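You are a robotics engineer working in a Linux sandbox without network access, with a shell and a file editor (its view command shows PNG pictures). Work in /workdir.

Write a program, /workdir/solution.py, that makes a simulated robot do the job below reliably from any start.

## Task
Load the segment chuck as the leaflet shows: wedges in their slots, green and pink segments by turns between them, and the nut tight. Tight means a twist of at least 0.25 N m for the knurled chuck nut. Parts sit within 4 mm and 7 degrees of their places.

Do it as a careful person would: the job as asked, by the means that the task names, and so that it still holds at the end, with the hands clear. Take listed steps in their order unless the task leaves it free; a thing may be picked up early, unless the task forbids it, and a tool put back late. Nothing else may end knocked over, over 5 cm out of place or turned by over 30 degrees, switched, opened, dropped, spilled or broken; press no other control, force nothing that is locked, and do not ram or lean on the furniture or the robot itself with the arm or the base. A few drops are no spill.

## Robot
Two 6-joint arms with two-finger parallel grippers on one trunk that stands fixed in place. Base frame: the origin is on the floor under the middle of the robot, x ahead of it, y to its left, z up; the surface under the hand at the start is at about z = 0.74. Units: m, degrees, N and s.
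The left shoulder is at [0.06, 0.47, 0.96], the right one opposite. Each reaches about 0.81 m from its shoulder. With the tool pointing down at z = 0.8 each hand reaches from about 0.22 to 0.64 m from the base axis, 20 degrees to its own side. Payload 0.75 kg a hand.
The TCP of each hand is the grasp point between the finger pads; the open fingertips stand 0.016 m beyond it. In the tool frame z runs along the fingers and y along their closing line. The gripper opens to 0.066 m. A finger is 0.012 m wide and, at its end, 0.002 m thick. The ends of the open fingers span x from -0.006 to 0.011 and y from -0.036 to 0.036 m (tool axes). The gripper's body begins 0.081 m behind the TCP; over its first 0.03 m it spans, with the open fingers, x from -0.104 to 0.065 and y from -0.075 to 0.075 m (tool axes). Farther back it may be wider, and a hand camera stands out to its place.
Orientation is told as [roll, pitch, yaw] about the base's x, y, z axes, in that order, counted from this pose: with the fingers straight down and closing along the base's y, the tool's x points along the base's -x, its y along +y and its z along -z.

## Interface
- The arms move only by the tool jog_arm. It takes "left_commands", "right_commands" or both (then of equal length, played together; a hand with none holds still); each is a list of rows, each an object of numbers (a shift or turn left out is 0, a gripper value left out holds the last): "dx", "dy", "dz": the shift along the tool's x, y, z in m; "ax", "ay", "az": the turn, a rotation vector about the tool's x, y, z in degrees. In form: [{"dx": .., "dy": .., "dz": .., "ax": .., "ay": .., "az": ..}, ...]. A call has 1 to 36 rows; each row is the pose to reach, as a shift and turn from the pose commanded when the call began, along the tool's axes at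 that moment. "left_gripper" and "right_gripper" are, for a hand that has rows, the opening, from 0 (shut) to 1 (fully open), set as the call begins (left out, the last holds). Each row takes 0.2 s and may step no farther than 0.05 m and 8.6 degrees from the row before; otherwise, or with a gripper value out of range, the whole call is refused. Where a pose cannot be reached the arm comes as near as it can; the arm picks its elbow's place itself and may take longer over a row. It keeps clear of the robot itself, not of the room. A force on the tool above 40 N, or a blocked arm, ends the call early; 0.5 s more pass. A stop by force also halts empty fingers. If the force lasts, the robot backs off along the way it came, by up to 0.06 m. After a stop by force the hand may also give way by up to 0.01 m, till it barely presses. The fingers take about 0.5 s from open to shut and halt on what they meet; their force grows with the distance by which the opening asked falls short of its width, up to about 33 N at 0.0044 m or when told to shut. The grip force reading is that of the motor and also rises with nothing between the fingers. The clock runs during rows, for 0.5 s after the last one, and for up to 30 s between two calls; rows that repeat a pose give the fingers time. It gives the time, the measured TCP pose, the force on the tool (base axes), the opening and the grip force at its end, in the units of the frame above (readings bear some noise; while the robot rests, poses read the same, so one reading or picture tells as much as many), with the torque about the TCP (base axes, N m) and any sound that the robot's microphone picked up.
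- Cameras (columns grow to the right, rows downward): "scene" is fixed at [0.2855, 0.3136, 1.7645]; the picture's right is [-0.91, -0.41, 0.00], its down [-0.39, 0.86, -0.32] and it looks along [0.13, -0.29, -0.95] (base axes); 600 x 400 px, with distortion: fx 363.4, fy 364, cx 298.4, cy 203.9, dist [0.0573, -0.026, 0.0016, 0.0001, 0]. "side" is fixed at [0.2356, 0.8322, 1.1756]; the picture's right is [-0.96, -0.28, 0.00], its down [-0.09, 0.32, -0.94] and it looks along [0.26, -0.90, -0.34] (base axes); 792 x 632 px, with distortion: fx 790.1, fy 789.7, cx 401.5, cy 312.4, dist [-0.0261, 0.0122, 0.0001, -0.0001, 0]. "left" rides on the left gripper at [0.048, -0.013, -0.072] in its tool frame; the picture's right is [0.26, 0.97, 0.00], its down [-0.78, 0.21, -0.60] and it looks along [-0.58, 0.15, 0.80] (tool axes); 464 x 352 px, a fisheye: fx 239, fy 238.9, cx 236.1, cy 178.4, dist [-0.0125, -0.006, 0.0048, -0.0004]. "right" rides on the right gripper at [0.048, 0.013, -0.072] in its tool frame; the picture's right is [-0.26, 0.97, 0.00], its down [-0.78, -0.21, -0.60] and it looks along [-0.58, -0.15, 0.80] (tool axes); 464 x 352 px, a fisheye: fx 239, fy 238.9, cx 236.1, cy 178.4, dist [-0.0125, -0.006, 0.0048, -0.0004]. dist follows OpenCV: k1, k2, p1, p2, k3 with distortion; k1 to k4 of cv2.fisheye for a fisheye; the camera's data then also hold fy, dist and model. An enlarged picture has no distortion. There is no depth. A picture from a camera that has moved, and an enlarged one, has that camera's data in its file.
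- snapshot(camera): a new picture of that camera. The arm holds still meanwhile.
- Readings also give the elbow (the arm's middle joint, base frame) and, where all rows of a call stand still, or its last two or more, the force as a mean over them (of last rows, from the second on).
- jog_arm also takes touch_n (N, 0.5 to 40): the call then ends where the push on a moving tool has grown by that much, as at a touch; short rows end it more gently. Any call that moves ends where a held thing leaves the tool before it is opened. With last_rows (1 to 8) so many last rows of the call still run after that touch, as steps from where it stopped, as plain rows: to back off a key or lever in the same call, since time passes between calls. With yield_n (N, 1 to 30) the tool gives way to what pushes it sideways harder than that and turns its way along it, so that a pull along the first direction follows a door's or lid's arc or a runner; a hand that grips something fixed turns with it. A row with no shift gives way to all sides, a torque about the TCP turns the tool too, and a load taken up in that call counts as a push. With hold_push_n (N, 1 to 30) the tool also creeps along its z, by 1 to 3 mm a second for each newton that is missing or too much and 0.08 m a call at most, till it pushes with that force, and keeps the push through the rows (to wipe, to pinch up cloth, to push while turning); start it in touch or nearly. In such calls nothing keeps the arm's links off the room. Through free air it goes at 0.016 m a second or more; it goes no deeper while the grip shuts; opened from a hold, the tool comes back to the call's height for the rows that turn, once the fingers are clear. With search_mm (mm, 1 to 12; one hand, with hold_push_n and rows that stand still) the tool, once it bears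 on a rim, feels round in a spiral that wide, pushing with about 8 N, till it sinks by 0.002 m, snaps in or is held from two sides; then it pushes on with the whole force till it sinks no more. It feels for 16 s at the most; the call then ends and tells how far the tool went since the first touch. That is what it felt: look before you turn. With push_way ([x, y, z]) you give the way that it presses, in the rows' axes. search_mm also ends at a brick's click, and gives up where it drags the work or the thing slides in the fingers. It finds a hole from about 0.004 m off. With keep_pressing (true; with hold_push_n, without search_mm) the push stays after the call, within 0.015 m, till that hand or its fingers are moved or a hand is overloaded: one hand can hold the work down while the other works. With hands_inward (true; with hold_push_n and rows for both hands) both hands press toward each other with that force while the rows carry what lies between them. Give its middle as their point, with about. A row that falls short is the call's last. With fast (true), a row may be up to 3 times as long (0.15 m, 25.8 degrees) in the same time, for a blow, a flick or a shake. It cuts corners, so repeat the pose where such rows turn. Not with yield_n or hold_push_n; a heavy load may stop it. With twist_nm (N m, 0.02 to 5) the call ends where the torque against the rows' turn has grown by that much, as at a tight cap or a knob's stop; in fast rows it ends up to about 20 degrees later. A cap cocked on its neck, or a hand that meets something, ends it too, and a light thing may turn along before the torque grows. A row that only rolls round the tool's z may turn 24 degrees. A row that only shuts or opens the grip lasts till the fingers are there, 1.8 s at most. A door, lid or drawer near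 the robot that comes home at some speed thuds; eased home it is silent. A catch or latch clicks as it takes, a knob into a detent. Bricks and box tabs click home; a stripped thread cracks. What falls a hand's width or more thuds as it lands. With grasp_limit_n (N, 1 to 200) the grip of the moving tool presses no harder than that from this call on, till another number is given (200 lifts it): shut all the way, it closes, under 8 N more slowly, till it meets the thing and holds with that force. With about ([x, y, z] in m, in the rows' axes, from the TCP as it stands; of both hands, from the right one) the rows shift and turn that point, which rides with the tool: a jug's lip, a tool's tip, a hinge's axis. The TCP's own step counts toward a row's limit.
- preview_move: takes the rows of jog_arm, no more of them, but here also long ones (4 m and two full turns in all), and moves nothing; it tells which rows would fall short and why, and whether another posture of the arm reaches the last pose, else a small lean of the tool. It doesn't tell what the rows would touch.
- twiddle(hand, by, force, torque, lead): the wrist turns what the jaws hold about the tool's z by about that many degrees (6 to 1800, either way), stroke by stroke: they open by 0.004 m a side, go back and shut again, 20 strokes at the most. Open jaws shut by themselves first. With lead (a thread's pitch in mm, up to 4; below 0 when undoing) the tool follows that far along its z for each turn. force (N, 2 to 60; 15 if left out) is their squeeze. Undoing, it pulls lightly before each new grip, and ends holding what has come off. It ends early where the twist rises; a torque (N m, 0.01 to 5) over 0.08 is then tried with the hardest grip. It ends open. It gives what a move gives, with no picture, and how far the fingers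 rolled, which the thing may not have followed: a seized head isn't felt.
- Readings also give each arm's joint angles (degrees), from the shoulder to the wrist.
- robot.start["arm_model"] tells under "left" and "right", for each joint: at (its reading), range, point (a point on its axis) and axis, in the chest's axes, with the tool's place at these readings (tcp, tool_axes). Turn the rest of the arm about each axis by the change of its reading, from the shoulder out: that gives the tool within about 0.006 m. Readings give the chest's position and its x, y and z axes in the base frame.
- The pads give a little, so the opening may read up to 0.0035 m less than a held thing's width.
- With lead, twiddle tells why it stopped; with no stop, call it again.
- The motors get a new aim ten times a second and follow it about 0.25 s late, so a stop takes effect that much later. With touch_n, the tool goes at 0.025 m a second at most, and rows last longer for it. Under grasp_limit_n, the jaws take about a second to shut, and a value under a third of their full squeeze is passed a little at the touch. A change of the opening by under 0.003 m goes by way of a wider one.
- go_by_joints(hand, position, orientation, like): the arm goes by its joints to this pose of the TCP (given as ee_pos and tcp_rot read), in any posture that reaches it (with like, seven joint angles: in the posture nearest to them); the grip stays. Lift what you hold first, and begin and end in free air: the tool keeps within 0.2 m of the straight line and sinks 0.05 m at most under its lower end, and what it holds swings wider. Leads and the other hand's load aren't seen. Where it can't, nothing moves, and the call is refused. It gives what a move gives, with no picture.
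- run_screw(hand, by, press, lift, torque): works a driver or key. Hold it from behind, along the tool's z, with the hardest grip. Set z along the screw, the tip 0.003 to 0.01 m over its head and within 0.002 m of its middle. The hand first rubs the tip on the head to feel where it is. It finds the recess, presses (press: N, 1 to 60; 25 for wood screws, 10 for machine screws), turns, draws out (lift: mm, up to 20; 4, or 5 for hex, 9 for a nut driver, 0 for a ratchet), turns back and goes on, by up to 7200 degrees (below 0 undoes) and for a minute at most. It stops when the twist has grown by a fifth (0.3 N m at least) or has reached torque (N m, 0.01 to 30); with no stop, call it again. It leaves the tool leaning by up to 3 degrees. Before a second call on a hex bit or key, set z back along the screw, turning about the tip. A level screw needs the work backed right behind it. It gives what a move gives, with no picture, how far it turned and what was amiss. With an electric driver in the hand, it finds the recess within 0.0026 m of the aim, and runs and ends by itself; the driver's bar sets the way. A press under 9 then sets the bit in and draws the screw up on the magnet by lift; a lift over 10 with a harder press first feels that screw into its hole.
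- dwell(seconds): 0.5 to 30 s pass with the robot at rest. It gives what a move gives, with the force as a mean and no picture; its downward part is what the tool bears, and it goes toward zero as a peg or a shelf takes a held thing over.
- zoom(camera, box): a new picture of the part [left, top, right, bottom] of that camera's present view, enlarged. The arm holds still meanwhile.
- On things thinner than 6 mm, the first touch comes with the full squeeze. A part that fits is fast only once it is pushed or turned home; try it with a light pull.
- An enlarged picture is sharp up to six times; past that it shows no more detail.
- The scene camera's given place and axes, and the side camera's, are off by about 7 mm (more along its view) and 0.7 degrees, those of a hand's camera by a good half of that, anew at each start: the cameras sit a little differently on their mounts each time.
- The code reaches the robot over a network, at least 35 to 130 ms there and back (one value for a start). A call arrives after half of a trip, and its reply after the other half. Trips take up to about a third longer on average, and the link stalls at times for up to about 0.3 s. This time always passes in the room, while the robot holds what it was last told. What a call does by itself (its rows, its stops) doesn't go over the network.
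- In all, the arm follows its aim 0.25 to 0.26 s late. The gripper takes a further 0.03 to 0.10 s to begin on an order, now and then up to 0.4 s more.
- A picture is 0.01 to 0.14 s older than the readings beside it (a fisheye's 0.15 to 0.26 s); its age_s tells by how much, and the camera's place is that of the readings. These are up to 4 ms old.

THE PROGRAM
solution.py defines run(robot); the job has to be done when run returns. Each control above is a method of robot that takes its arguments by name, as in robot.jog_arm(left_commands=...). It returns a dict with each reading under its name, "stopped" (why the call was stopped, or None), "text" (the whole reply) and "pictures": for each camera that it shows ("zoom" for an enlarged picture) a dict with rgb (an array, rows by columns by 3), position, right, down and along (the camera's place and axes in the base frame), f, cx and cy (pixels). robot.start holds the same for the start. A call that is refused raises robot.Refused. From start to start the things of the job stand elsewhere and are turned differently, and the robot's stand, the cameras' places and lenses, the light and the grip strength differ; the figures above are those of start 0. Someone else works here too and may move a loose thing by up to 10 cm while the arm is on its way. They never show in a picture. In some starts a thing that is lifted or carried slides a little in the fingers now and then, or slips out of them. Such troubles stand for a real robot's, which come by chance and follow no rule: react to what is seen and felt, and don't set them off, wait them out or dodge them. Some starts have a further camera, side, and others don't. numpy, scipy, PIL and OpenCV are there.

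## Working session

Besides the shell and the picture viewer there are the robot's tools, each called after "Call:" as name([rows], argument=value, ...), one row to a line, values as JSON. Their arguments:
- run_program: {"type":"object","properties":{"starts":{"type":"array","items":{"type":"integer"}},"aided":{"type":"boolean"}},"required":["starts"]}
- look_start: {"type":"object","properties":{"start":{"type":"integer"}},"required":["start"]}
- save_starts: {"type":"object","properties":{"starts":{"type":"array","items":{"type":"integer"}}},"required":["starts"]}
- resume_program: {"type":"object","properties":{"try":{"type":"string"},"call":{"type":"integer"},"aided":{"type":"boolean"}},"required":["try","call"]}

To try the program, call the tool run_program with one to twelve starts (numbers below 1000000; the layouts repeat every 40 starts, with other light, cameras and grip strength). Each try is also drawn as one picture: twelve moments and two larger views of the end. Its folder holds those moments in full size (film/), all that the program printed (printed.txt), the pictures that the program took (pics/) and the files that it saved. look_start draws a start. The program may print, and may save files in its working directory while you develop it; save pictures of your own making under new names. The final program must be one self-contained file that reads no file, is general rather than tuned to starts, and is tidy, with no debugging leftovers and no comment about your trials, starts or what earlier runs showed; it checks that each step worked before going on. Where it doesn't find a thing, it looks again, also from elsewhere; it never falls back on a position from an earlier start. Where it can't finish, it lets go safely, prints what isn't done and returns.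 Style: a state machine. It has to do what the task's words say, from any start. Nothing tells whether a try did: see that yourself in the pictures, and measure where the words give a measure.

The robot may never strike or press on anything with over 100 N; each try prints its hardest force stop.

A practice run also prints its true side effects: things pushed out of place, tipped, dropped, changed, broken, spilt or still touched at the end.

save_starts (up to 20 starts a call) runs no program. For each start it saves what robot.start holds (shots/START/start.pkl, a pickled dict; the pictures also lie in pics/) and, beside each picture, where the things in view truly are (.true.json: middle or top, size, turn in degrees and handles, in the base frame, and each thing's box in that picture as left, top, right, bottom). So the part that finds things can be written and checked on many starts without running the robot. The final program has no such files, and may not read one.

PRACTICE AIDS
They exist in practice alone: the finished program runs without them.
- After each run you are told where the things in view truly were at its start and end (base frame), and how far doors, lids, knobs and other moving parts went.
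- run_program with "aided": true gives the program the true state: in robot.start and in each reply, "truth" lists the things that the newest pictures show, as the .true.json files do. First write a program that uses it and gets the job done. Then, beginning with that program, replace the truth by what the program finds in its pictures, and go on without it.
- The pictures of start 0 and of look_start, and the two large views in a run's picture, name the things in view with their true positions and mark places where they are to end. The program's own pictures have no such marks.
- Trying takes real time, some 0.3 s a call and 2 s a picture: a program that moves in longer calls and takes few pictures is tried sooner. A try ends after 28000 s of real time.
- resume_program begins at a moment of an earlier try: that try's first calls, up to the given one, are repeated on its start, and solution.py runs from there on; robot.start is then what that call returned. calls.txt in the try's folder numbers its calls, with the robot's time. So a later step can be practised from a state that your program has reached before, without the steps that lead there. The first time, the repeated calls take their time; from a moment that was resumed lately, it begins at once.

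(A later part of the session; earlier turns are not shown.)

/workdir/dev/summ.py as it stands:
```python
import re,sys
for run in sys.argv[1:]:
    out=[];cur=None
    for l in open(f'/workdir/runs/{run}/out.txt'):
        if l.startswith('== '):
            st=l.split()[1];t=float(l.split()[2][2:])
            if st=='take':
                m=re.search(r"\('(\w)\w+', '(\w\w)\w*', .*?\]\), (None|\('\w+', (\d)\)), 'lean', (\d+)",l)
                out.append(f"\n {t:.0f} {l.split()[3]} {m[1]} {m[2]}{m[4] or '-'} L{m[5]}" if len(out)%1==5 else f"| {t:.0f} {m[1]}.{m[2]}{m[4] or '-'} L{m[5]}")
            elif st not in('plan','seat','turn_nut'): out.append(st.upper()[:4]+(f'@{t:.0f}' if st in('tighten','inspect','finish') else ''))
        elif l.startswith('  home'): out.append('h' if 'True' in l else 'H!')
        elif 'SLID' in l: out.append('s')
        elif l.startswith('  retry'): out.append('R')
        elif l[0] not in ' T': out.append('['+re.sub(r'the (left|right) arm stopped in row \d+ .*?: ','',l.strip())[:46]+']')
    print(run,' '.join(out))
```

Call:
run_program(starts=[244,245,255,259,265,267,271,272,273,275,277,278], aided=true)

```text
start 244: the program ran to its end; ended at 1059 s after 690 calls; force stops 0; side effects: none; picture: runs/026_start244/film.png
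truly, at the start (base frame, m): chuck body middle [0.453, 0.017, 0.787], turned -88.0 degrees; brass wedge middle [0.49, -0.136, 0.755], turned -15.0 degrees; coarse grinding segment middle [0.526, 0.189, 0.782], turned 168.0 degrees; brass wedge middle [0.546, -0.292, 0.755], turned -14.0 degrees; fine grinding segment middle [0.424, 0.179, 0.782], turned 67.0 degrees; brass wedge middle [0.508, -0.366, 0.755], turned -25.0 degrees; coarse grinding segment middle [0.594, 0.265, 0.782], turned 173.0 degrees; brass wedge middle [0.53, -0.209, 0.755], turned -13.0 degrees; fine grinding segment middle [0.336, 0.166, 0.782], turned -122.0 degrees; brass wedge middle [0.295, -0.208, 0.755], turned -33.0 degrees; coarse grinding segment middle [0.586, 0.399, 0.782], turned 154.0 degrees; brass wedge middle [0.424, -0.377, 0.755], turned 153.0 degrees; fine grinding segment middle [0.506, 0.35, 0.782], turned 109.0 degrees; clamp plate middle [0.275, -0.003, 0.753], turned -1.0 degrees; thrust collar middle [0.339, -0.448, 0.744], turned -142.0 degrees; knurled chuck nut middle [0.417, -0.217, 0.749], turned 26.0 degrees
truly, at the end (base frame, m): chuck body middle [0.352, -0.019, 0.787], turned -94.0 degrees; brass wedge middle [0.41, 0.009, 0.771], turned 26.0 degrees; coarse grinding segment middle [0.319, 0.051, 0.798], turned 116.0 degrees; brass wedge middle [0.299, 0.016, 0.771], turned 146.0 degrees; fine grinding segment middle [0.396, 0.044, 0.798], turned 57.0 degrees; brass wedge middle [0.295, -0.048, 0.771], turned -153.0 degrees; coarse grinding segment middle [0.311, -0.084, 0.798], turned -124.0 degrees; brass wedge middle [0.357, 0.045, 0.771], turned 87.0 degrees; fine grinding segment middle [0.387, -0.087, 0.798], turned -64.0 degrees; brass wedge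 middle [0.348, -0.083, 0.771], turned -93.0 degrees; coarse grinding segment middle [0.43, -0.024, 0.798], turned -4.0 degrees; brass wedge middle [0.406, -0.054, 0.771], turned -34.0 degrees; fine grinding segment middle [0.275, -0.015, 0.798], turned 176.0 degrees; clamp plate middle [0.352, -0.02, 0.799], turned 61.0 degrees; thrust collar middle [0.352, -0.019, 0.816], turned 117.0 degrees; knurled chuck nut middle [0.352, -0.019, 0.83], turned 30.0 degrees
Trouble: the wedge does not show as it should.; Done: the nut is tight at 0.39 N m.; END pgpgpg [2.5 1. ] ok;

start 245: the program ran to its end; ended at 926 s after 608 calls; force stops 0; side effects: none; picture: runs/026_start245/film.png
truly, at the start (base frame, m): chuck body middle [0.477, -0.065, 0.787], turned 116.0 degrees; brass wedge middle [0.638, -0.234, 0.755], turned 13.0 degrees; coarse grinding segment middle [0.606, 0.129, 0.782], turned -157.0 degrees; brass wedge middle [0.616, -0.307, 0.755], turned -14.0 degrees; fine grinding segment middle [0.477, 0.14, 0.782], turned -175.0 degrees; brass wedge middle [0.536, -0.295, 0.755], turned -28.0 degrees; coarse grinding segment middle [0.604, 0.223, 0.782], turned -17.0 degrees; brass wedge middle [0.471, -0.233, 0.755], turned 6.0 degrees; fine grinding segment middle [0.539, 0.224, 0.782], turned 174.0 degrees; brass wedge middle [0.452, -0.349, 0.755], turned 8.0 degrees; coarse grinding segment middle [0.6, 0.34, 0.782], turned 167.0 degrees; brass wedge middle [0.495, -0.443, 0.755], turned -17.0 degrees; fine grinding segment middle [0.463, 0.363, 0.782], turned 178.0 degrees; clamp plate middle [0.369, 0.194, 0.753], turned -163.0 degrees; thrust collar middle [0.366, -0.283, 0.744], turned 105.0 degrees; knurled chuck nut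 middle [0.309, -0.336, 0.749], turned 88.0 degrees
truly, at the end (base frame, m): chuck body middle [0.349, -0.003, 0.787], turned 118.0 degrees; brass wedge middle [0.383, 0.052, 0.771], turned 58.0 degrees; coarse grinding segment middle [0.283, 0.037, 0.798], turned 148.0 degrees; brass wedge middle [0.319, 0.053, 0.771], turned 119.0 degrees; fine grinding segment middle [0.281, -0.041, 0.798], turned -152.0 degrees; brass wedge middle [0.315, -0.058, 0.771], turned -121.0 degrees; coarse grinding segment middle [0.347, -0.081, 0.798], turned -91.0 degrees; brass wedge middle [0.413, -0.006, 0.771], turned -2.0 degrees; fine grinding segment middle [0.351, 0.073, 0.798], turned 88.0 degrees; brass wedge middle [0.285, -0.002, 0.771], turned 179.0 degrees; coarse grinding segment middle [0.418, 0.032, 0.798], turned 28.0 degrees; brass wedge middle [0.379, -0.059, 0.771], turned -61.0 degrees; fine grinding segment middle [0.414, -0.045, 0.798], turned -31.0 degrees; clamp plate middle [0.349, -0.004, 0.799], turned 135.0 degrees; thrust collar middle [0.349, -0.002, 0.816], turned 39.0 degrees; knurled chuck nut middle [0.349, -0.003, 0.83], turned -110.0 degrees
Trouble: the wedge slipped out of the fingers.; Trouble: the wedge does not show as it should.; Done: the nut is tight at 0.43 N m.; END gpgpgp [1.7 1. ] ok;

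start 255: the program ran to its end; ended at 925 s after 570 calls; force stops 0; side effects: none; picture: runs/026_start255/film.png
truly, at the start (base frame, m): chuck body middle [0.443, -0.002, 0.787], turned -96.0 degrees; brass wedge middle [0.53, -0.194, 0.755], turned 76.0 degrees; coarse grinding segment middle [0.511, 0.184, 0.782], turned -153.0 degrees; brass wedge middle [0.595, -0.196, 0.755], turned 30.0 degrees; fine grinding segment middle [0.43, 0.167, 0.782], turned 165.0 degrees; brass wedge middle [0.478, -0.397, 0.755], turned -15.0 degrees; coarse grinding segment middle [0.574, 0.276, 0.782], turned -170.0 degrees; brass wedge middle [0.4, -0.156, 0.755], turned 11.0 degrees; fine grinding segment middle [0.402, 0.269, 0.782], turned -97.0 degrees; brass wedge middle [0.502, -0.3, 0.755], turned 17.0 degrees; coarse grinding segment middle [0.54, 0.425, 0.782], turned -105.0 degrees; brass wedge middle [0.424, -0.282, 0.755], turned 14.0 degrees; fine grinding segment middle [0.396, 0.41, 0.782], turned -164.0 degrees; clamp plate middle [0.275, 0.207, 0.753], turned -96.0 degrees; thrust collar middle [0.28, -0.312, 0.744], turned 54.0 degrees; knurled chuck nut middle [0.348, -0.336, 0.749], turned 142.0 degrees
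truly, at the end (base frame, m): chuck body middle [0.354, -0.018, 0.787], turned -101.0 degrees; brass wedge middle [0.414, 0.002, 0.771], turned 18.0 degrees; coarse grinding segment middle [0.331, 0.055, 0.798], turned 109.0 degrees; brass wedge middle [0.367, 0.045, 0.771], turned 79.0 degrees; fine grinding segment middle [0.38, -0.09, 0.798], turned -71.0 degrees; brass wedge middle [0.403, -0.06, 0.771], turned -41.0 degrees; coarse grinding segment middle [0.304, -0.077, 0.798], turned -131.0 degrees; brass wedge middle [0.342, -0.081, 0.771], turned -101.0 degrees; fine grinding segment middle [0.279, -0.004, 0.798], turned 169.0 degrees; brass wedge middle [0.306, 0.025, 0.771], turned 139.0 degrees; coarse grinding segment middle [0.431, -0.033, 0.798], turned -11.0 degrees; brass wedge middle [0.295, -0.039, 0.771], turned -161.0 degrees; fine grinding segment middle [0.406, 0.04, 0.798], turned 49.0 degrees; clamp plate middle [0.355, -0.019, 0.799], turned 29.0 degrees; thrust collar middle [0.354, -0.017, 0.816], turned -68.0 degrees; knurled chuck nut middle [0.354, -0.018, 0.83], turned 45.0 degrees
Done: the nut is tight at 0.42 N m.; END pgpgpg [2.2 1. ] ok;

start 259: the program ran to its end; ended at 823 s after 516 calls; force stops 0; side effects: none; picture: runs/026_start259/film.png
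truly, at the start (base frame, m): chuck body middle [0.4, -0.047, 0.787], turned -110.0 degrees; brass wedge middle [0.553, -0.226, 0.755], turned -31.0 degrees; coarse grinding segment middle [0.566, 0.06, 0.782], turned 172.0 degrees; brass wedge middle [0.637, -0.328, 0.755], turned -26.0 degrees; fine grinding segment middle [0.483, 0.146, 0.782], turned -173.0 degrees; brass wedge middle [0.456, -0.458, 0.755], turned -18.0 degrees; coarse grinding segment middle [0.633, 0.24, 0.782], turned -121.0 degrees; brass wedge middle [0.369, -0.221, 0.755], turned 24.0 degrees; fine grinding segment middle [0.422, 0.13, 0.782], turned 179.0 degrees; brass wedge middle [0.444, -0.312, 0.755], turned -3.0 degrees; coarse grinding segment middle [0.534, 0.343, 0.782], turned -154.0 degrees; brass wedge middle [0.494, -0.388, 0.755], turned 22.0 degrees; fine grinding segment middle [0.463, 0.321, 0.782], turned 176.0 degrees; clamp plate middle [0.355, 0.286, 0.753], turned -140.0 degrees; thrust collar middle [0.716, -0.393, 0.744], turned -89.0 degrees; knurled chuck nut middle [0.332, -0.312, 0.749], turned 82.0 degrees
truly, at the end (base frame, m): chuck body middle [0.358, -0.015, 0.787], turned -110.0 degrees; brass wedge middle [0.38, 0.045, 0.771], turned 70.0 degrees; coarse grinding segment middle [0.432, -0.04, 0.798], turned -19.0 degrees; brass wedge middle [0.422, -0.004, 0.771], turned 11.0 degrees; fine grinding segment middle [0.286, 0.012, 0.798], turned 160.0 degrees; brass wedge middle [0.295, -0.026, 0.771], turned -170.0 degrees; coarse grinding segment middle [0.299, -0.065, 0.798], turned -141.0 degrees; brass wedge middle [0.4, -0.064, 0.771], turned -49.0 degrees; fine grinding segment middle [0.417, 0.034, 0.798], turned 40.0 degrees; brass wedge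 middle [0.337, -0.075, 0.771], turned -109.0 degrees; coarse grinding segment middle [0.345, 0.06, 0.798], turned 100.0 degrees; brass wedge middle [0.317, 0.034, 0.771], turned 129.0 degrees; fine grinding segment middle [0.373, -0.09, 0.798], turned -79.0 degrees; clamp plate middle [0.359, -0.015, 0.799], turned -82.0 degrees; thrust collar middle [0.359, -0.015, 0.816], turned -80.0 degrees; knurled chuck nut middle [0.358, -0.015, 0.83], turned 132.0 degrees
Done: the nut is tight at 0.45 N m.; END pgpgpg [2. 1.] ok;

start 265: the program ran to its end; ended at 884 s after 536 calls; force stops 0; side effects: none; picture: runs/026_start265/film.png
truly, at the start (base frame, m): chuck body middle [0.419, -0.104, 0.787], turned 131.0 degrees; brass wedge middle [0.576, -0.299, 0.755], turned -16.0 degrees; coarse grinding segment middle [0.634, 0.105, 0.782], turned 156.0 degrees; brass wedge middle [0.568, -0.37, 0.755], turned 36.0 degrees; fine grinding segment middle [0.423, 0.093, 0.782], turned 171.0 degrees; brass wedge middle [0.608, -0.482, 0.755], turned 16.0 degrees; coarse grinding segment middle [0.505, 0.09, 0.782], turned -6.0 degrees; brass wedge middle [0.476, -0.276, 0.755], turned 6.0 degrees; fine grinding segment middle [0.347, 0.092, 0.782], turned 157.0 degrees; brass wedge middle [0.377, -0.335, 0.755], turned 24.0 degrees; coarse grinding segment middle [0.697, 0.243, 0.782], turned 146.0 degrees; brass wedge middle [0.492, -0.473, 0.755], turned 41.0 degrees; fine grinding segment middle [0.555, 0.21, 0.782], turned 179.0 degrees; clamp plate middle [0.388, 0.205, 0.753], turned 88.0 degrees; thrust collar middle [0.33, -0.476, 0.744], turned -75.0 degrees; knurled chuck nut middle [0.297, -0.386, 0.749], turned 97.0 degrees
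truly, at the end (base frame, m): chuck body middle [0.366, -0.058, 0.787], turned 132.0 degrees; brass wedge middle [0.429, -0.045, 0.771], turned 12.0 degrees; coarse grinding segment middle [0.382, -0.134, 0.798], turned -78.0 degrees; brass wedge middle [0.323, -0.01, 0.771], turned 132.0 degrees; fine grinding segment middle [0.35, 0.017, 0.798], turned 103.0 degrees; brass wedge middle [0.386, 0.003, 0.771], turned 73.0 degrees; coarse grinding segment middle [0.425, -0.007, 0.798], turned 42.0 degrees; brass wedge middle [0.304, -0.072, 0.771], turned -168.0 degrees; fine grinding segment middle [0.439, -0.083, 0.798], turned -17.0 degrees; brass wedge middle [0.409, -0.106, 0.771], turned -48.0 degrees; coarse grinding segment middle [0.293, -0.035, 0.798], turned 163.0 degrees; brass wedge middle [0.346, -0.119, 0.771], turned -108.0 degrees; fine grinding segment middle [0.308, -0.111, 0.798], turned -138.0 degrees; clamp plate middle [0.366, -0.059, 0.799], turned -2.0 degrees; thrust collar middle [0.366, -0.058, 0.816], turned 117.0 degrees; knurled chuck nut middle [0.366, -0.058, 0.83], turned -107.0 degrees
Done: the nut is tight at 0.44 N m.; END gpgpgp [1.6 1. ] ok;

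start 267: the program ran to its end; ended at 1084 s after 714 calls; force stops 0; side effects: none; picture: runs/026_start267/film.png
truly, at the start (base frame, m): chuck body middle [0.437, -0.044, 0.787], turned 90.0 degrees; brass wedge middle [0.601, -0.224, 0.755], turned -20.0 degrees; coarse grinding segment middle [0.508, 0.145, 0.782], turned -177.0 degrees; brass wedge middle [0.537, -0.299, 0.755], turned -40.0 degrees; fine grinding segment middle [0.424, 0.126, 0.782], turned 156.0 degrees; brass wedge middle [0.562, -0.393, 0.755], turned 6.0 degrees; coarse grinding segment middle [0.581, 0.133, 0.782], turned -162.0 degrees; brass wedge middle [0.466, -0.196, 0.755], turned 16.0 degrees; fine grinding segment middle [0.424, 0.231, 0.782], turned 155.0 degrees; brass wedge middle [0.343, -0.185, 0.755], turned -91.0 degrees; coarse grinding segment middle [0.545, 0.344, 0.782], turned -36.0 degrees; brass wedge middle [0.455, -0.293, 0.755], turned 18.0 degrees; fine grinding segment middle [0.464, 0.32, 0.782], turned 175.0 degrees; clamp plate middle [0.318, 0.286, 0.753], turned 179.0 degrees; thrust collar middle [0.588, -0.095, 0.744], turned -9.0 degrees; knurled chuck nut middle [0.336, -0.295, 0.749], turned 102.0 degrees
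truly, at the end (base frame, m): chuck body middle [0.341, -0.018, 0.787], turned 95.0 degrees; brass wedge middle [0.394, 0.018, 0.771], turned 34.0 degrees; coarse grinding segment middle [0.298, 0.046, 0.798], turned 124.0 degrees; brass wedge middle [0.399, -0.045, 0.771], turned -25.0 degrees; fine grinding segment middle [0.386, -0.081, 0.798], turned -55.0 degrees; brass wedge middle [0.336, 0.046, 0.771], turned 95.0 degrees; coarse grinding segment middle [0.309, -0.088, 0.798], turned -116.0 degrees; brass wedge middle [0.283, 0.01, 0.771], turned 154.0 degrees; fine grinding segment middle [0.375, 0.051, 0.798], turned 65.0 degrees; brass wedge middle [0.347, -0.082, 0.771], turned -85.0 degrees; coarse grinding segment middle [0.418, -0.012, 0.798], turned 5.0 degrees; brass wedge middle [0.289, -0.054, 0.771], turned -145.0 degrees; fine grinding segment middle [0.264, -0.025, 0.798], turned -176.0 degrees; clamp plate middle [0.341, -0.018, 0.799], turned -79.0 degrees; thrust collar middle [0.342, -0.017, 0.816], turned 122.0 degrees; knurled chuck nut middle [0.341, -0.018, 0.83], turned -28.0 degrees
Trouble: the wedge does not show as it should.; Done: the nut is tight at 0.45 N m.; END gpgpgp [1.8 1. ] ok;

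start 271: the program ran to its end; ended at 1033 s after 690 calls; force stops 0; side effects: none; picture: runs/026_start271/film.png
truly, at the start (base frame, m): chuck body middle [0.458, -0.003, 0.787], turned 104.0 degrees; brass wedge middle [0.666, -0.189, 0.755], turned 9.0 degrees; coarse grinding segment middle [0.625, 0.226, 0.782], turned 169.0 degrees; brass wedge middle [0.632, -0.247, 0.755], turned 26.0 degrees; fine grinding segment middle [0.414, 0.171, 0.782], turned 163.0 degrees; brass wedge middle [0.638, -0.314, 0.755], turned 1.0 degrees; coarse grinding segment middle [0.544, 0.203, 0.782], turned 134.0 degrees; brass wedge middle [0.492, -0.201, 0.755], turned -10.0 degrees; fine grinding segment middle [0.514, 0.3, 0.782], turned -176.0 degrees; brass wedge middle [0.499, -0.28, 0.755], turned 53.0 degrees; coarse grinding segment middle [0.59, 0.384, 0.782], turned 170.0 degrees; brass wedge middle [0.599, -0.37, 0.755], turned -29.0 degrees; fine grinding segment middle [0.481, 0.407, 0.782], turned 174.0 degrees; clamp plate middle [0.363, 0.372, 0.753], turned -97.0 degrees; thrust collar middle [0.366, -0.176, 0.744], turned 32.0 degrees; knurled chuck nut middle [0.419, -0.262, 0.749], turned 146.0 degrees
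truly, at the end (base frame, m): chuck body middle [0.395, -0.03, 0.787], turned 101.0 degrees; brass wedge middle [0.444, 0.013, 0.771], turned 41.0 degrees; coarse grinding segment middle [0.446, -0.088, 0.798], turned -49.0 degrees; brass wedge middle [0.456, -0.051, 0.771], turned -19.0 degrees; fine grinding segment middle [0.37, -0.103, 0.798], turned -109.0 degrees; brass wedge middle [0.383, 0.034, 0.771], turned 101.0 degrees; coarse grinding segment middle [0.42, 0.043, 0.798], turned 71.0 degrees; brass wedge middle [0.335, -0.009, 0.771], turned 161.0 degrees; fine grinding segment middle [0.345, 0.028, 0.798], turned 131.0 degrees; brass wedge middle [0.407, -0.092, 0.771], turned -79.0 degrees; coarse grinding segment middle [0.32, -0.045, 0.798], turned -169.0 degrees; brass wedge middle [0.347, -0.071, 0.771], turned -139.0 degrees; fine grinding segment middle [0.471, -0.014, 0.798], turned 12.0 degrees; clamp plate middle [0.395, -0.03, 0.799], turned -44.0 degrees; thrust collar middle [0.396, -0.029, 0.816], turned -9.0 degrees; knurled chuck nut middle [0.395, -0.03, 0.83], turned -33.0 degrees
Trouble: the wedge does not show as it should.; Trouble: the chuck does not show as it should.; Done: the nut is tight at 0.41 N m.; END pgpgpg [1.4 1. ] ok;

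start 272: the program ran to its end; ended at 782 s after 488 calls; force stops 0; side effects: none; picture: runs/026_start272/film.png
truly, at the start (base frame, m): chuck body middle [0.419, -0.045, 0.787], turned 116.0 degrees; brass wedge middle [0.517, -0.227, 0.755], turned -4.0 degrees; coarse grinding segment middle [0.506, 0.154, 0.782], turned 175.0 degrees; brass wedge middle [0.541, -0.279, 0.755], turned -10.0 degrees; fine grinding segment middle [0.341, 0.157, 0.782], turned 107.0 degrees; brass wedge middle [0.575, -0.333, 0.755], turned 18.0 degrees; coarse grinding segment middle [0.59, 0.226, 0.782], turned 175.0 degrees; brass wedge middle [0.347, -0.233, 0.755], turned -99.0 degrees; fine grinding segment middle [0.426, 0.229, 0.782], turned 171.0 degrees; brass wedge middle [0.426, -0.278, 0.755], turned 86.0 degrees; coarse grinding segment middle [0.502, 0.398, 0.782], turned -177.0 degrees; brass wedge middle [0.383, -0.443, 0.755], turned -8.0 degrees; fine grinding segment middle [0.493, 0.296, 0.782], turned 155.0 degrees; clamp plate middle [0.393, 0.372, 0.753], turned -2.0 degrees; thrust collar middle [0.601, -0.467, 0.744], turned 67.0 degrees; knurled chuck nut middle [0.322, -0.363, 0.749], turned 63.0 degrees
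truly, at the end (base frame, m): chuck body middle [0.353, -0.012, 0.787], turned 117.0 degrees; brass wedge middle [0.418, -0.015, 0.771], turned -3.0 degrees; coarse grinding segment middle [0.288, 0.028, 0.798], turned 148.0 degrees; brass wedge middle [0.324, 0.045, 0.771], turned 117.0 degrees; fine grinding segment middle [0.358, 0.064, 0.798], turned 87.0 degrees; brass wedge middle [0.388, 0.042, 0.771], turned 57.0 degrees; coarse grinding segment middle [0.35, -0.09, 0.798], turned -92.0 degrees; brass wedge middle [0.382, -0.069, 0.771], turned -63.0 degrees; fine grinding segment middle [0.418, -0.053, 0.798], turned -33.0 degrees; brass wedge middle [0.319, -0.066, 0.771], turned -122.0 degrees; coarse grinding segment middle [0.423, 0.023, 0.798], turned 27.0 degrees; brass wedge middle [0.289, -0.01, 0.771], turned 178.0 degrees; fine grinding segment middle [0.285, -0.049, 0.798], turned -153.0 degrees; clamp plate middle [0.354, -0.012, 0.799], turned 52.0 degrees; thrust collar middle [0.353, -0.011, 0.816], turned 126.0 degrees; knurled chuck nut middle [0.353, -0.012, 0.83], turned 168.0 degrees
Done: the nut is tight at 0.39 N m.; END gpgpgp [2.2 1. ] ok;

start 273: the program ran to its end; ended at 966 s after 630 calls; force stops 0; side effects: none; picture: runs/026_start273/film.png
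truly, at the start (base frame, m): chuck body middle [0.465, 0.015, 0.787], turned 169.0 degrees; brass wedge middle [0.546, -0.172, 0.755], turned -1.0 degrees; coarse grinding segment middle [0.473, 0.203, 0.782], turned 165.0 degrees; brass wedge middle [0.482, -0.162, 0.755], turned -81.0 degrees; fine grinding segment middle [0.36, 0.206, 0.782], turned 177.0 degrees; brass wedge middle [0.549, -0.331, 0.755], turned -32.0 degrees; coarse grinding segment middle [0.573, 0.191, 0.782], turned 115.0 degrees; brass wedge middle [0.381, -0.144, 0.755], turned 7.0 degrees; fine grinding segment middle [0.48, 0.302, 0.782], turned -163.0 degrees; brass wedge middle [0.445, -0.254, 0.755], turned -2.0 degrees; coarse grinding segment middle [0.594, 0.367, 0.782], turned 169.0 degrees; brass wedge middle [0.401, -0.367, 0.755], turned 2.0 degrees; fine grinding segment middle [0.447, 0.388, 0.782], turned -165.0 degrees; clamp plate middle [0.32, 0.419, 0.753], turned -38.0 degrees; thrust collar middle [0.311, 0.004, 0.744], turned 106.0 degrees; knurled chuck nut middle [0.279, -0.227, 0.749], turned 82.0 degrees
truly, at the end (base frame, m): chuck body middle [0.365, -0.006, 0.787], turned 166.0 degrees; brass wedge middle [0.409, 0.04, 0.771], turned 46.0 degrees; coarse grinding segment middle [0.347, -0.082, 0.798], turned -104.0 degrees; brass wedge middle [0.32, -0.053, 0.771], turned -133.0 degrees; fine grinding segment middle [0.291, -0.029, 0.798], turned -164.0 degrees; brass wedge middle [0.347, 0.055, 0.771], turned 106.0 degrees; coarse grinding segment middle [0.439, 0.015, 0.798], turned 17.0 degrees; brass wedge middle [0.303, 0.01, 0.771], turned 166.0 degrees; fine grinding segment middle [0.421, -0.06, 0.798], turned -44.0 degrees; brass wedge middle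 [0.427, -0.022, 0.771], turned -14.0 degrees; coarse grinding segment middle [0.309, 0.048, 0.798], turned 136.0 degrees; brass wedge middle [0.382, -0.067, 0.771], turned -74.0 degrees; fine grinding segment middle [0.382, 0.068, 0.798], turned 76.0 degrees; clamp plate middle [0.364, -0.005, 0.799], turned 54.0 degrees; thrust collar middle [0.365, -0.005, 0.816], turned 13.0 degrees; knurled chuck nut middle [0.365, -0.006, 0.83], turned 56.0 degrees
Done: the nut is tight at 0.43 N m.; END pgpgpg [2.1 1. ] ok;

start 275: the program ran to its end; ended at 910 s after 558 calls; force stops 0; side effects: none; picture: runs/026_start275/film.png
truly, at the start (base frame, m): chuck body middle [0.368, -0.127, 0.787], turned 82.0 degrees; brass wedge middle [0.532, -0.168, 0.755], turned 20.0 degrees; coarse grinding segment middle [0.552, -0.017, 0.782], turned 169.0 degrees; brass wedge middle [0.5, -0.365, 0.755], turned -38.0 degrees; fine grinding segment middle [0.44, 0.083, 0.782], turned -12.0 degrees; brass wedge middle [0.502, -0.462, 0.755], turned -5.0 degrees; coarse grinding segment middle [0.523, 0.122, 0.782], turned -156.0 degrees; brass wedge middle [0.348, -0.292, 0.755], turned 26.0 degrees; fine grinding segment middle [0.414, 0.175, 0.782], turned 149.0 degrees; brass wedge middle [0.405, -0.394, 0.755], turned -21.0 degrees; coarse grinding segment middle [0.513, 0.22, 0.782], turned -153.0 degrees; brass wedge middle [0.388, -0.467, 0.755], turned -1.0 degrees; fine grinding segment middle [0.423, 0.296, 0.782], turned 116.0 degrees; clamp plate middle [0.279, 0.135, 0.753], turned 8.0 degrees; thrust collar middle [0.546, -0.226, 0.744], turned 126.0 degrees; knurled chuck nut middle [0.417, -0.279, 0.749], turned -170.0 degrees
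truly, at the end (base frame, m): chuck body middle [0.366, -0.049, 0.787], turned 82.0 degrees; brass wedge middle [0.375, 0.014, 0.771], turned 82.0 degrees; coarse grinding segment middle [0.395, -0.121, 0.798], turned -67.0 degrees; brass wedge middle [0.425, -0.024, 0.771], turned 22.0 degrees; fine grinding segment middle [0.443, -0.059, 0.798], turned -7.0 degrees; brass wedge middle [0.315, -0.01, 0.771], turned 142.0 degrees; coarse grinding segment middle [0.289, -0.039, 0.798], turned 172.0 degrees; brass wedge middle [0.357, -0.112, 0.771], turned -98.0 degrees; fine grinding segment middle [0.319, -0.111, 0.798], turned -128.0 degrees; brass wedge middle [0.416, -0.088, 0.771], turned -37.0 degrees; coarse grinding segment middle [0.413, 0.012, 0.798], turned 52.0 degrees; brass wedge middle [0.307, -0.073, 0.771], turned -158.0 degrees; fine grinding segment middle [0.337, 0.022, 0.798], turned 112.0 degrees; clamp plate middle [0.366, -0.05, 0.799], turned 144.0 degrees; thrust collar middle [0.366, -0.049, 0.816], turned 128.0 degrees; knurled chuck nut middle [0.366, -0.049, 0.83], turned -45.0 degrees
Done: the nut is tight at 0.40 N m.; END pgpgpg [1.2 1. ] ok;

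start 277: the program ran to its end; ended at 1060 s after 690 calls; force stops 0; side effects: none; picture: runs/026_start277/film.png
truly, at the start (base frame, m): chuck body middle [0.463, -0.072, 0.787], turned -102.0 degrees; brass wedge middle [0.532, -0.229, 0.755], turned 2.0 degrees; coarse grinding segment middle [0.553, 0.106, 0.782], turned -145.0 degrees; brass wedge middle [0.585, -0.317, 0.755], turned 15.0 degrees; fine grinding segment middle [0.478, 0.118, 0.782], turned 16.0 degrees; brass wedge middle [0.559, -0.405, 0.755], turned 34.0 degrees; coarse grinding segment middle [0.592, 0.218, 0.782], turned -76.0 degrees; brass wedge middle [0.461, -0.258, 0.755], turned 16.0 degrees; fine grinding segment middle [0.499, 0.229, 0.782], turned 179.0 degrees; brass wedge middle [0.476, -0.316, 0.755], turned -5.0 degrees; coarse grinding segment middle [0.593, 0.317, 0.782], turned -142.0 degrees; brass wedge middle [0.403, -0.422, 0.755], turned -43.0 degrees; fine grinding segment middle [0.498, 0.367, 0.782], turned -155.0 degrees; clamp plate middle [0.335, 0.167, 0.753], turned -72.0 degrees; thrust collar middle [0.675, -0.496, 0.744], turned -122.0 degrees; knurled chuck nut middle [0.3, -0.272, 0.749], turned 58.0 degrees
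truly, at the end (base frame, m): chuck body middle [0.378, -0.017, 0.787], turned -96.0 degrees; brass wedge middle [0.437, 0.009, 0.771], turned 24.0 degrees; coarse grinding segment middle [0.302, -0.009, 0.798], turned 173.0 degrees; brass wedge middle [0.327, 0.021, 0.771], turned 144.0 degrees; fine grinding segment middle [0.455, -0.026, 0.798], turned -7.0 degrees; brass wedge middle [0.386, 0.047, 0.771], turned 84.0 degrees; coarse grinding segment middle [0.41, -0.087, 0.798], turned -67.0 degrees; brass wedge middle [0.372, -0.08, 0.771], turned -96.0 degrees; fine grinding segment middle [0.334, -0.079, 0.798], turned -127.0 degrees; brass wedge middle [0.32, -0.043, 0.771], turned -157.0 degrees; coarse grinding segment middle [0.424, 0.045, 0.798], turned 54.0 degrees; brass wedge middle [0.43, -0.055, 0.771], turned -37.0 degrees; fine grinding segment middle [0.347, 0.054, 0.798], turned 114.0 degrees; clamp plate middle [0.379, -0.017, 0.799], turned -27.0 degrees; thrust collar middle [0.379, -0.016, 0.816], turned -75.0 degrees; knurled chuck nut middle [0.378, -0.017, 0.83], turned 46.0 degrees
k does not show as it should.; Trouble: the left arm stopped in row 9 (left hand): the held thing left the tool; the comm; Done: the nut is tight at 0.43 N m.; END gpgpgp [1.7 1. ] BAD wedge:1mm/180;

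start 278: the program ran to its end; ended at 871 s after 545 calls; force stops 0; side effects: none; picture: runs/026_start278/film.png
truly, at the start (base frame, m): chuck body middle [0.475, -0.051, 0.787], turned -94.0 degrees; brass wedge middle [0.624, -0.238, 0.755], turned 5.0 degrees; coarse grinding segment middle [0.513, 0.148, 0.782], turned -9.0 degrees; brass wedge middle [0.52, -0.292, 0.755], turned -72.0 degrees; fine grinding segment middle [0.455, 0.11, 0.782], turned -179.0 degrees; brass wedge middle [0.536, -0.398, 0.755], turned -3.0 degrees; coarse grinding segment middle [0.585, 0.242, 0.782], turned -68.0 degrees; brass wedge middle [0.399, -0.201, 0.755], turned -4.0 degrees; fine grinding segment middle [0.46, 0.238, 0.782], turned 147.0 degrees; brass wedge middle [0.326, -0.213, 0.755], turned 19.0 degrees; coarse grinding segment middle [0.695, 0.231, 0.782], turned -89.0 degrees; brass wedge middle [0.464, -0.43, 0.755], turned -1.0 degrees; fine grinding segment middle [0.471, 0.39, 0.782], turned 166.0 degrees; clamp plate middle [0.348, 0.192, 0.753], turned -12.0 degrees; thrust collar middle [0.629, -0.387, 0.744], turned 102.0 degrees; knurled chuck nut middle [0.445, -0.37, 0.749], turned 148.0 degrees
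truly, at the end (base frame, m): chuck body middle [0.351, -0.005, 0.787], turned -90.0 degrees; brass wedge middle [0.351, 0.059, 0.771], turned 90.0 degrees; coarse grinding segment middle [0.428, -0.005, 0.798], turned 1.0 degrees; brass wedge middle [0.407, -0.037, 0.771], turned -30.0 degrees; fine grinding segment middle [0.391, -0.072, 0.798], turned -60.0 degrees; brass wedge middle [0.352, -0.069, 0.771], turned -90.0 degrees; coarse grinding segment middle [0.314, -0.073, 0.798], turned -120.0 degrees; brass wedge middle [0.407, 0.027, 0.771], turned 30.0 degrees; fine grinding segment middle [0.39, 0.062, 0.798], turned 60.0 degrees; brass wedge middle [0.297, -0.038, 0.771], turned -150.0 degrees; coarse grinding segment middle [0.313, 0.061, 0.798], turned 120.0 degrees; brass wedge middle [0.296, 0.027, 0.771], turned 150.0 degrees; fine grinding segment middle [0.275, -0.006, 0.798], turned -179.0 degrees; clamp plate middle [0.352, -0.006, 0.799], turned 41.0 degrees; thrust collar middle [0.352, -0.004, 0.816], turned 145.0 degrees; knurled chuck nut middle [0.351, -0.005, 0.83], turned -45.0 degrees
Done: the nut is tight at 0.49 N m.; END pgpgpg [2. 1.] ok;
```

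```bash
cd /workdir; cp -r src tmp/src_v7; python3 dev/summ.py $(ls runs|grep "^026") | sed -E 's/\| [0-9]+ [lr]\.[a-z]{2}[0-9] L[0-9]+ (s )*h //g; s/SURV SEAR CALI SEAR //; s/\[(Done|END)[^]]*\]//g' | cut -c1-600
```

```text
026_start244 | 35 l.pl- L8 SET_ | 72 r.ch- L16 DRAG SURV SEAR | 117 r.we4 L8 RECO SURV SEAR | 186 r.we5 L0 H! s h | 278 r.we0 L16 s s SET_ s SURV SEAR SEAR | 725 l.pi- L1 SET_ SURV SEAR | 886 r.nu0 L0 STAR TIGH@1022 FINI@1045 SURV SEAR   ok]
026_start245 | 36 l.ch- L32 DRAG SURV SEAR | 154 r.we5 L0 RECO SURV SEAR | 211 r.we2 L16 RECO SURV SEAR | 282 r.we2 L16 H! s s h SURV SEAR | 770 r.nu0 L0 STAR TIGH@899 FINI@909 SURV SEAR   ok]
026_start255 | 36 r.ch- L24 DRAG SURV SEAR | 582 l.pi- L24 SET_ SURV SEAR | 760 r.nu0 L0 STAR TIGH@899 FINI@909 SURV SEAR   ok]
026_start259 | 36 l.ch- L32 DRAG SURV SEAR | 374 l.gr- L25 SET_ | 523 l.pi- L0 SET_ SURV SEAR | 669 r.nu0 L0 STAR TIGH@796 FINI@808 SURV SEAR   ok]
026_start265 | 36 l.ch- L16 DRAG SURV SEAR | 422 l.gr- L32 SET_ SURV SEAR | 714 r.nu0 L0 STAR TIGH@848 FINI@869 SURV SEAR   ok]
026_start267 | 36 l.ch- L16 DRAG SURV SEAR | 146 r.we3 L8 RECO SURV SEAR | 309 r.we1 L24 SET_ SURV SEAR SEAR SURV SEAR | 768 r.co0 L24 s s SET_ s SURV SEAR SEAR | 910 r.nu0 L0 STAR TIGH@1040 FINI@1054 SURV SEAR SEAR   ok]
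026_start271 | 36 r.ch- L16 DRAG SURV SEAR | 64 r.we5 L0 RECO SURV SEAR | 412 l.gr- L13 SET_ s | 440 l.gr5 L40 RECO SET_ SURV SEAR SEAR | 493 r.gr5 L32 s s s SET_ s SURV SEAR SEAR SURV SEAR | 879 r.nu0 L0 STAR TIGH@1004 FINI@1018 SURV SEAR   ok]
026_start272 | 36 l.ch- L16 DRAG SURV SEAR | 467 l.pi- L0 SET_ SURV SEAR | 616 r.nu0 L0 STAR TIGH@750 FINI@768 SURV SEAR   ok]
026_start273 | 36 r.co- L0 SET_ | 62 r.ch- L0 DRAG SURV SEAR | 284 r.we1 L24 s SET_ SURV SEAR SEAR | 642 l.pi5 L24 SET_ SURV SEAR SEAR SURV SEAR | 822 r.nu0 L0 STAR TIGH@943 FINI@950 SURV SEAR   ok]
026_start275 | 37 l.ch- L24 DRAG SURV SEAR | 246 r.we1 L16 s s s SET_ s SURV SEAR SEAR SURV SEAR | 750 r.nu0 L0 s STAR TIGH@877 FINI@895 SURV SEAR   ok]
026_start277 | 36 l.ch- L24 DRAG SURV SEAR | 235 r.we1 L24 RECO SURV SEAR SEAR | 277 r.we- L1 SET_ | 309 r.we- L42 SET_ | 526 l.gr4 L32 RECO SET_ SURV SEAR SEAR | 693 l.pi5 L32 RECO SURV SEAR SEAR SURV SEAR | 887 r.nu0 L0 STAR TIGH@1024 FINI@1045 SURV SEAR   BAD wedge:1mm/180]
026_start278 | 36 l.ch- L16 DRAG SURV SEAR | 546 l.pi- L32 SET_ SURV SEAR | 704 r.nu0 L0 STAR TIGH@834 FINI@855 SURV SEAR   ok]
```

```bash
cd /workdir; show(){ awk -v a="t=$2" 'index($0,"== take "a){p=1} p&&/^== (set_down|recover)/{print;exit} p' runs/026_start$1/out.txt | sed -n '/^== seat/,$p' | grep -v "truth" | sed -E 's/ dq .* F / F /; s/ [0-9.]+s$//' | cut -c1-170; echo; }; show 273 642; show 273 284; show 267 309;  show 271 440; show 277 526
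```

```text
== seat t=321.8 c217 
    mv c218 19r to [399.9  29.3  97.6] err [ 2.4 -2.6  0.8] F [-2.7, -5.5, -1.3] g 21.2 foot 65.2
  look 53 c219 r load 0.90 [ 2.9  0.2  0.  -0.1  0.   0.4] cam [-0.3 -1.1  1.5 -0.   0.3 -0.1] ch0.82/225 we0.87/78 pl0.93/198 pi0.86/149
    mv c220 5r to [396.   31.5  81.6] err [0.7 1.3 2.1] F [1.3, 0.7, -0.7] g 21.2 foot 49.2
  look 54 c221 r load 0.85 [-0.   0.5 -0.2  0.8 -0.  -0.4] cam [-0.1  0.1  0.   0.1 -0.1  0. ] ch0.81/242 we0.89/75 pl0.94/150 pi0.86/132
    mv c222 8r to [397.4  31.6  64.2] err [-1.1 -0.8 -0.9] F [-3.0, -5.2, -1.4] g 21.2 foot 31.6
  look 55 c223 r load 0.88 [-0.  -0.6 -0.  -1.1  0.   0.7] cam [ 0.4 -0.  -0.2  0.1 -0.   0. ] ch0.83/221 we0.87/54 pl0.95/81 pi0.84/111
    mv c224 3r to [398.2  32.5  64.4] err [-0.4 -0.   0.7] F [-3.4, -4.5, 8.4] g 21.2 foot 31.7
    mv c225 4r to [398.1  32.6  64.2] err [-0.5  0.1  8.7] F [-10.0, -11.3, 14.0] g 20.8 foot 31.6
    mv c226 5r to [397.8  32.4  80.5] err [-0.3 -0.2 -3.1] F [0.3, 0.3, -5.5] g 20.9 foot 47.9
  look 56 c227 r load 0.90 [ 0.   0.6  0.1  1.  -0.  -0.7] cam [-0.4  0.  -0.1  0.1  0.  -0. ] ch0.81/234 we0.88/74 pl0.94/156 pi0.86/134
    mv c228 3r to [396.   32.2  80.9] err [0.7 2.  1.3] F [4.1, 5.1, -5.4] g 20.9 foot 48.4
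  look 57 c229 r load 0.85 [-0.  -0.  -0.1 -0.1 -0.   0. ] cam [ 0.3  0.1  0.  -0.   0.   0. ] ch0.81/237 we0.90/75 pl0.94/137 pi0.85/131
    mv c230 8r to [397.8  31.1  64.6] err [-0.8 -1.3 -0.5] F [-2.8, -4.6, -1.8] g 20.9 foot 32.0
  look 58 c231 r load 0.84 [-0.1 -0.5  0.  -0.9  0.   0.6] cam [ 0.1  0.  -0.1 -0.   0.   0. ] ch0.83/223 we0.87/58 pl0.95/84 pi0.84/112
    mv c232 2r to [398.5  32.5  65.5] err [-0.1 -0.1  1.5] F [-3.5, -2.5, 0.7] g 20.9 foot 32.9
    mv c233 4r to [398.4  32.9  65.2] err [-0.2  0.4  9.8] F [-9.9, -11.9, 14.2] g 20.9 foot 32.7
    mv c234 5r to [398.5  32.7  82.1] err [ 0.1 -0.1 -1.5] F [-0.1, 1.1, -5.2] g 20.9 foot 49.5
  look 59 c235 r load 0.92 [ 0.1  0.6  0.1  1.  -0.  -0.6] cam [-0.3 -0.   0.5  0.1  0.   0. ] ch0.81/229 we0.87/74 pl0.94/162 pi0.85/136
    mv c236 3r to [396.   32.8  81.3] err [0.7 1.7 1.7] F [2.8, 5.4, -3.3] g 20.9 foot 48.8
  look 60 c237 r load 0.88 [-0.   0.1 -0.1  0.1 -0.  -0. ] cam [ 0.2 -0.2 -0.6  0.  -0.  -0. ] ch0.82/237 we0.90/74 pl0.95/135 pi0.85/132
    mv c238 8r to [398.   32.8  65. ] err [-0.5 -0.6 -0.1] F [-4.7, -5.4, -1.5] g 20.9 foot 32.4
  look 61 c239 r load 0.83 [-0.1 -0.4 -0.  -0.7  0.   0.3] cam [ 0.1  0.3  0.3  0.  -0.1 -0. ] ch0.83/222 we0.87/55 pl0.95/85 pi0.84/113
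    mv c240 2r to [397.7  32.7  64.7] err [-0.9 -0.7  0.6] F [-5.2, -6.0, 3.5] g 20.9 foot 32.0
    mv c241 2r to [397.7  32.9  64.7] err [-0.9 -0.5  0.7] F [-7.4, -10.0, 4.7] g 20.9 foot 32.0
    mv c242 2r to [397.8  32.9  64.7] err [-0.8 -0.5  0.7] F [-7.0, -9.0, 5.4] g 20.9 foot 32.0
    mv c243 4r to [397.9  33.3  64.5] err [-0.7 -0.1  9.1] F [-10.5, -15.3, 14.4] g 20.9 foot 31.9
    mv c244 5r to [398.8  34.5  83.2] err [ 1.   1.2 -0.5] F [1.4, 0.6, -4.7] g 20.9 foot 50.6
  look 62 c245 r load 0.91 [ 0.1  0.5  0.   0.9 -0.  -0.2] cam [-0.3 -0.3  1.3 -0.1  0.1  0.1] ch0.81/226 we0.88/74 pl0.95/153 pi0.86/136
    mv c246 3r to [398.4  30.9  80.2] err [2.3 1.1 0.5] F [2.9, 6.3, -4.9] g 20.9 foot 47.7
  look 63 c247 r load 0.91 [-0.1 -0.7  0.1 -1.2  0.   0.5] cam [-0.2 -0.2 -0.9 -0.  -0.   0. ] ch0.81/228 we0.89/74 pl0.94/132 pi0.87/133
    mv c248 3r to [396.6  30.   79.5] err [ 0.4  0.1 -0. ] F [3.2, 6.3, -4.3] g 20.9 foot 47.0
  look 64 c249 r load 0.86 [-0.   0.4 -0.2  0.6 -0.  -0.3] cam [-0.1  0.1 -0.5  0.1  0.  -0. ] ch0.82/237 we0.91/75 pl0.94/146 pi0.85/131
    mv c250 8r to [398.4  31.2  64.4] err [-1.  -0.9 -0.7] F [-5.4, -5.5, 0.3] g 20.9 foot 31.8
  look 65 c251 r load 0.87 [-0.  -0.2 -0.  -0.4  0.   0.3] cam [ 0.5  0.2  0.2  0.1 -0.  -0. ] ch0.84/220 we0.86/54 pl0.95/87 pi0.82/112
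    mv c252 2r to [398.4  31.4  64.4] err [-1.  -0.8  0.8] F [-6.2, -8.5, 1.7] g 20.9 foot 31.7
    mv c253 2r to [398.4  31.5  64.4] err [-1.  -0.7  0.7] F [-6.7, -7.8, 2.5] g 20.9 foot 31.7
    mv c254 2r to [398.4  31.7  64.4] err [-1.1 -0.5  0.7] F [-7.7, -8.8, 2.4] g 20.9 foot 31.7
    mv c255 4r to [398.4  32.3  64.3] err [-1.1  0.1  8.8] F [-10.7, -13.2, 12.9] g 20.9 foot 31.6
    mv c256 5r to [398.8  32.7  81.7] err [ 0.4  0.5 -2. ] F [-0.4, -0.3, -5.3] g 20.9 foot 49.1
  look 66 c257 r load 0.92 [ 0.1  0.4  0.1  0.7 -0.  -0.6] cam [-0.2  0.   0.4 -0.   0.1 -0. ] ch0.80/231 we0.89/74 pl0.94/153 pi0.86/135
    mv c258 3r to [396.3  30.5  80.6] err [1.6 0.8 1.1] F [3.1, 5.0, -4.8] g 20.9 foot 48.1
  look 67 c259 r load 0.86 [-0.1 -0.4  0.  -0.7  0.   0.4] cam [-0.1 -0.5 -0.5  0.  -0.  -0. ] ch0.81/237 we0.89/75 pl0.94/132 pi0.87/132
    mv c260 8r to [398.5  30.6  63.9] err [ 0.5 -1.4 -1.1] F [-3.3, -4.9, -1.3] g 20.9 foot 31.4
  look 68 c261 r load 0.89 [ 0.   0.5 -0.2  0.7 -0.  -0.1] cam [ 0.3  0.7  0.2 -0.   0.   0. ] ch0.84/228 we0.86/55 pl0.95/93 pi0.85/111
    mv c262 2r to [397.5  31.6  64.1] err [-0.6 -0.4  0.9] F [-5.1, -8.5, 0.9] g 20.9 foot 31.4
    mv c263 1r to [397.3  31.7  64.1] err [-0.7 -0.3  0.7] F [-3.3, -3.9, 2.5] g 20.9 foot 31.4
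    mv c264 1r to [397.4  31.8  64.1] err [-0.6 -0.2  0.7] F [-4.0, -4.1, 4.5] g 20.9 foot 31.4
    mv c265 4r to [397.5  32.1  63.9] err [-0.5  0.1  8.5] F [-9.4, -11.3, 14.6] g 20.9 foot 31.2
    mv c266 6r to [397.9  32.4  81.5] err [ 0.4  0.3 -2.2] F [-0.2, 0.0, -5.8] g 20.9 foot 48.8
== set_down t=374.2 c266 
```

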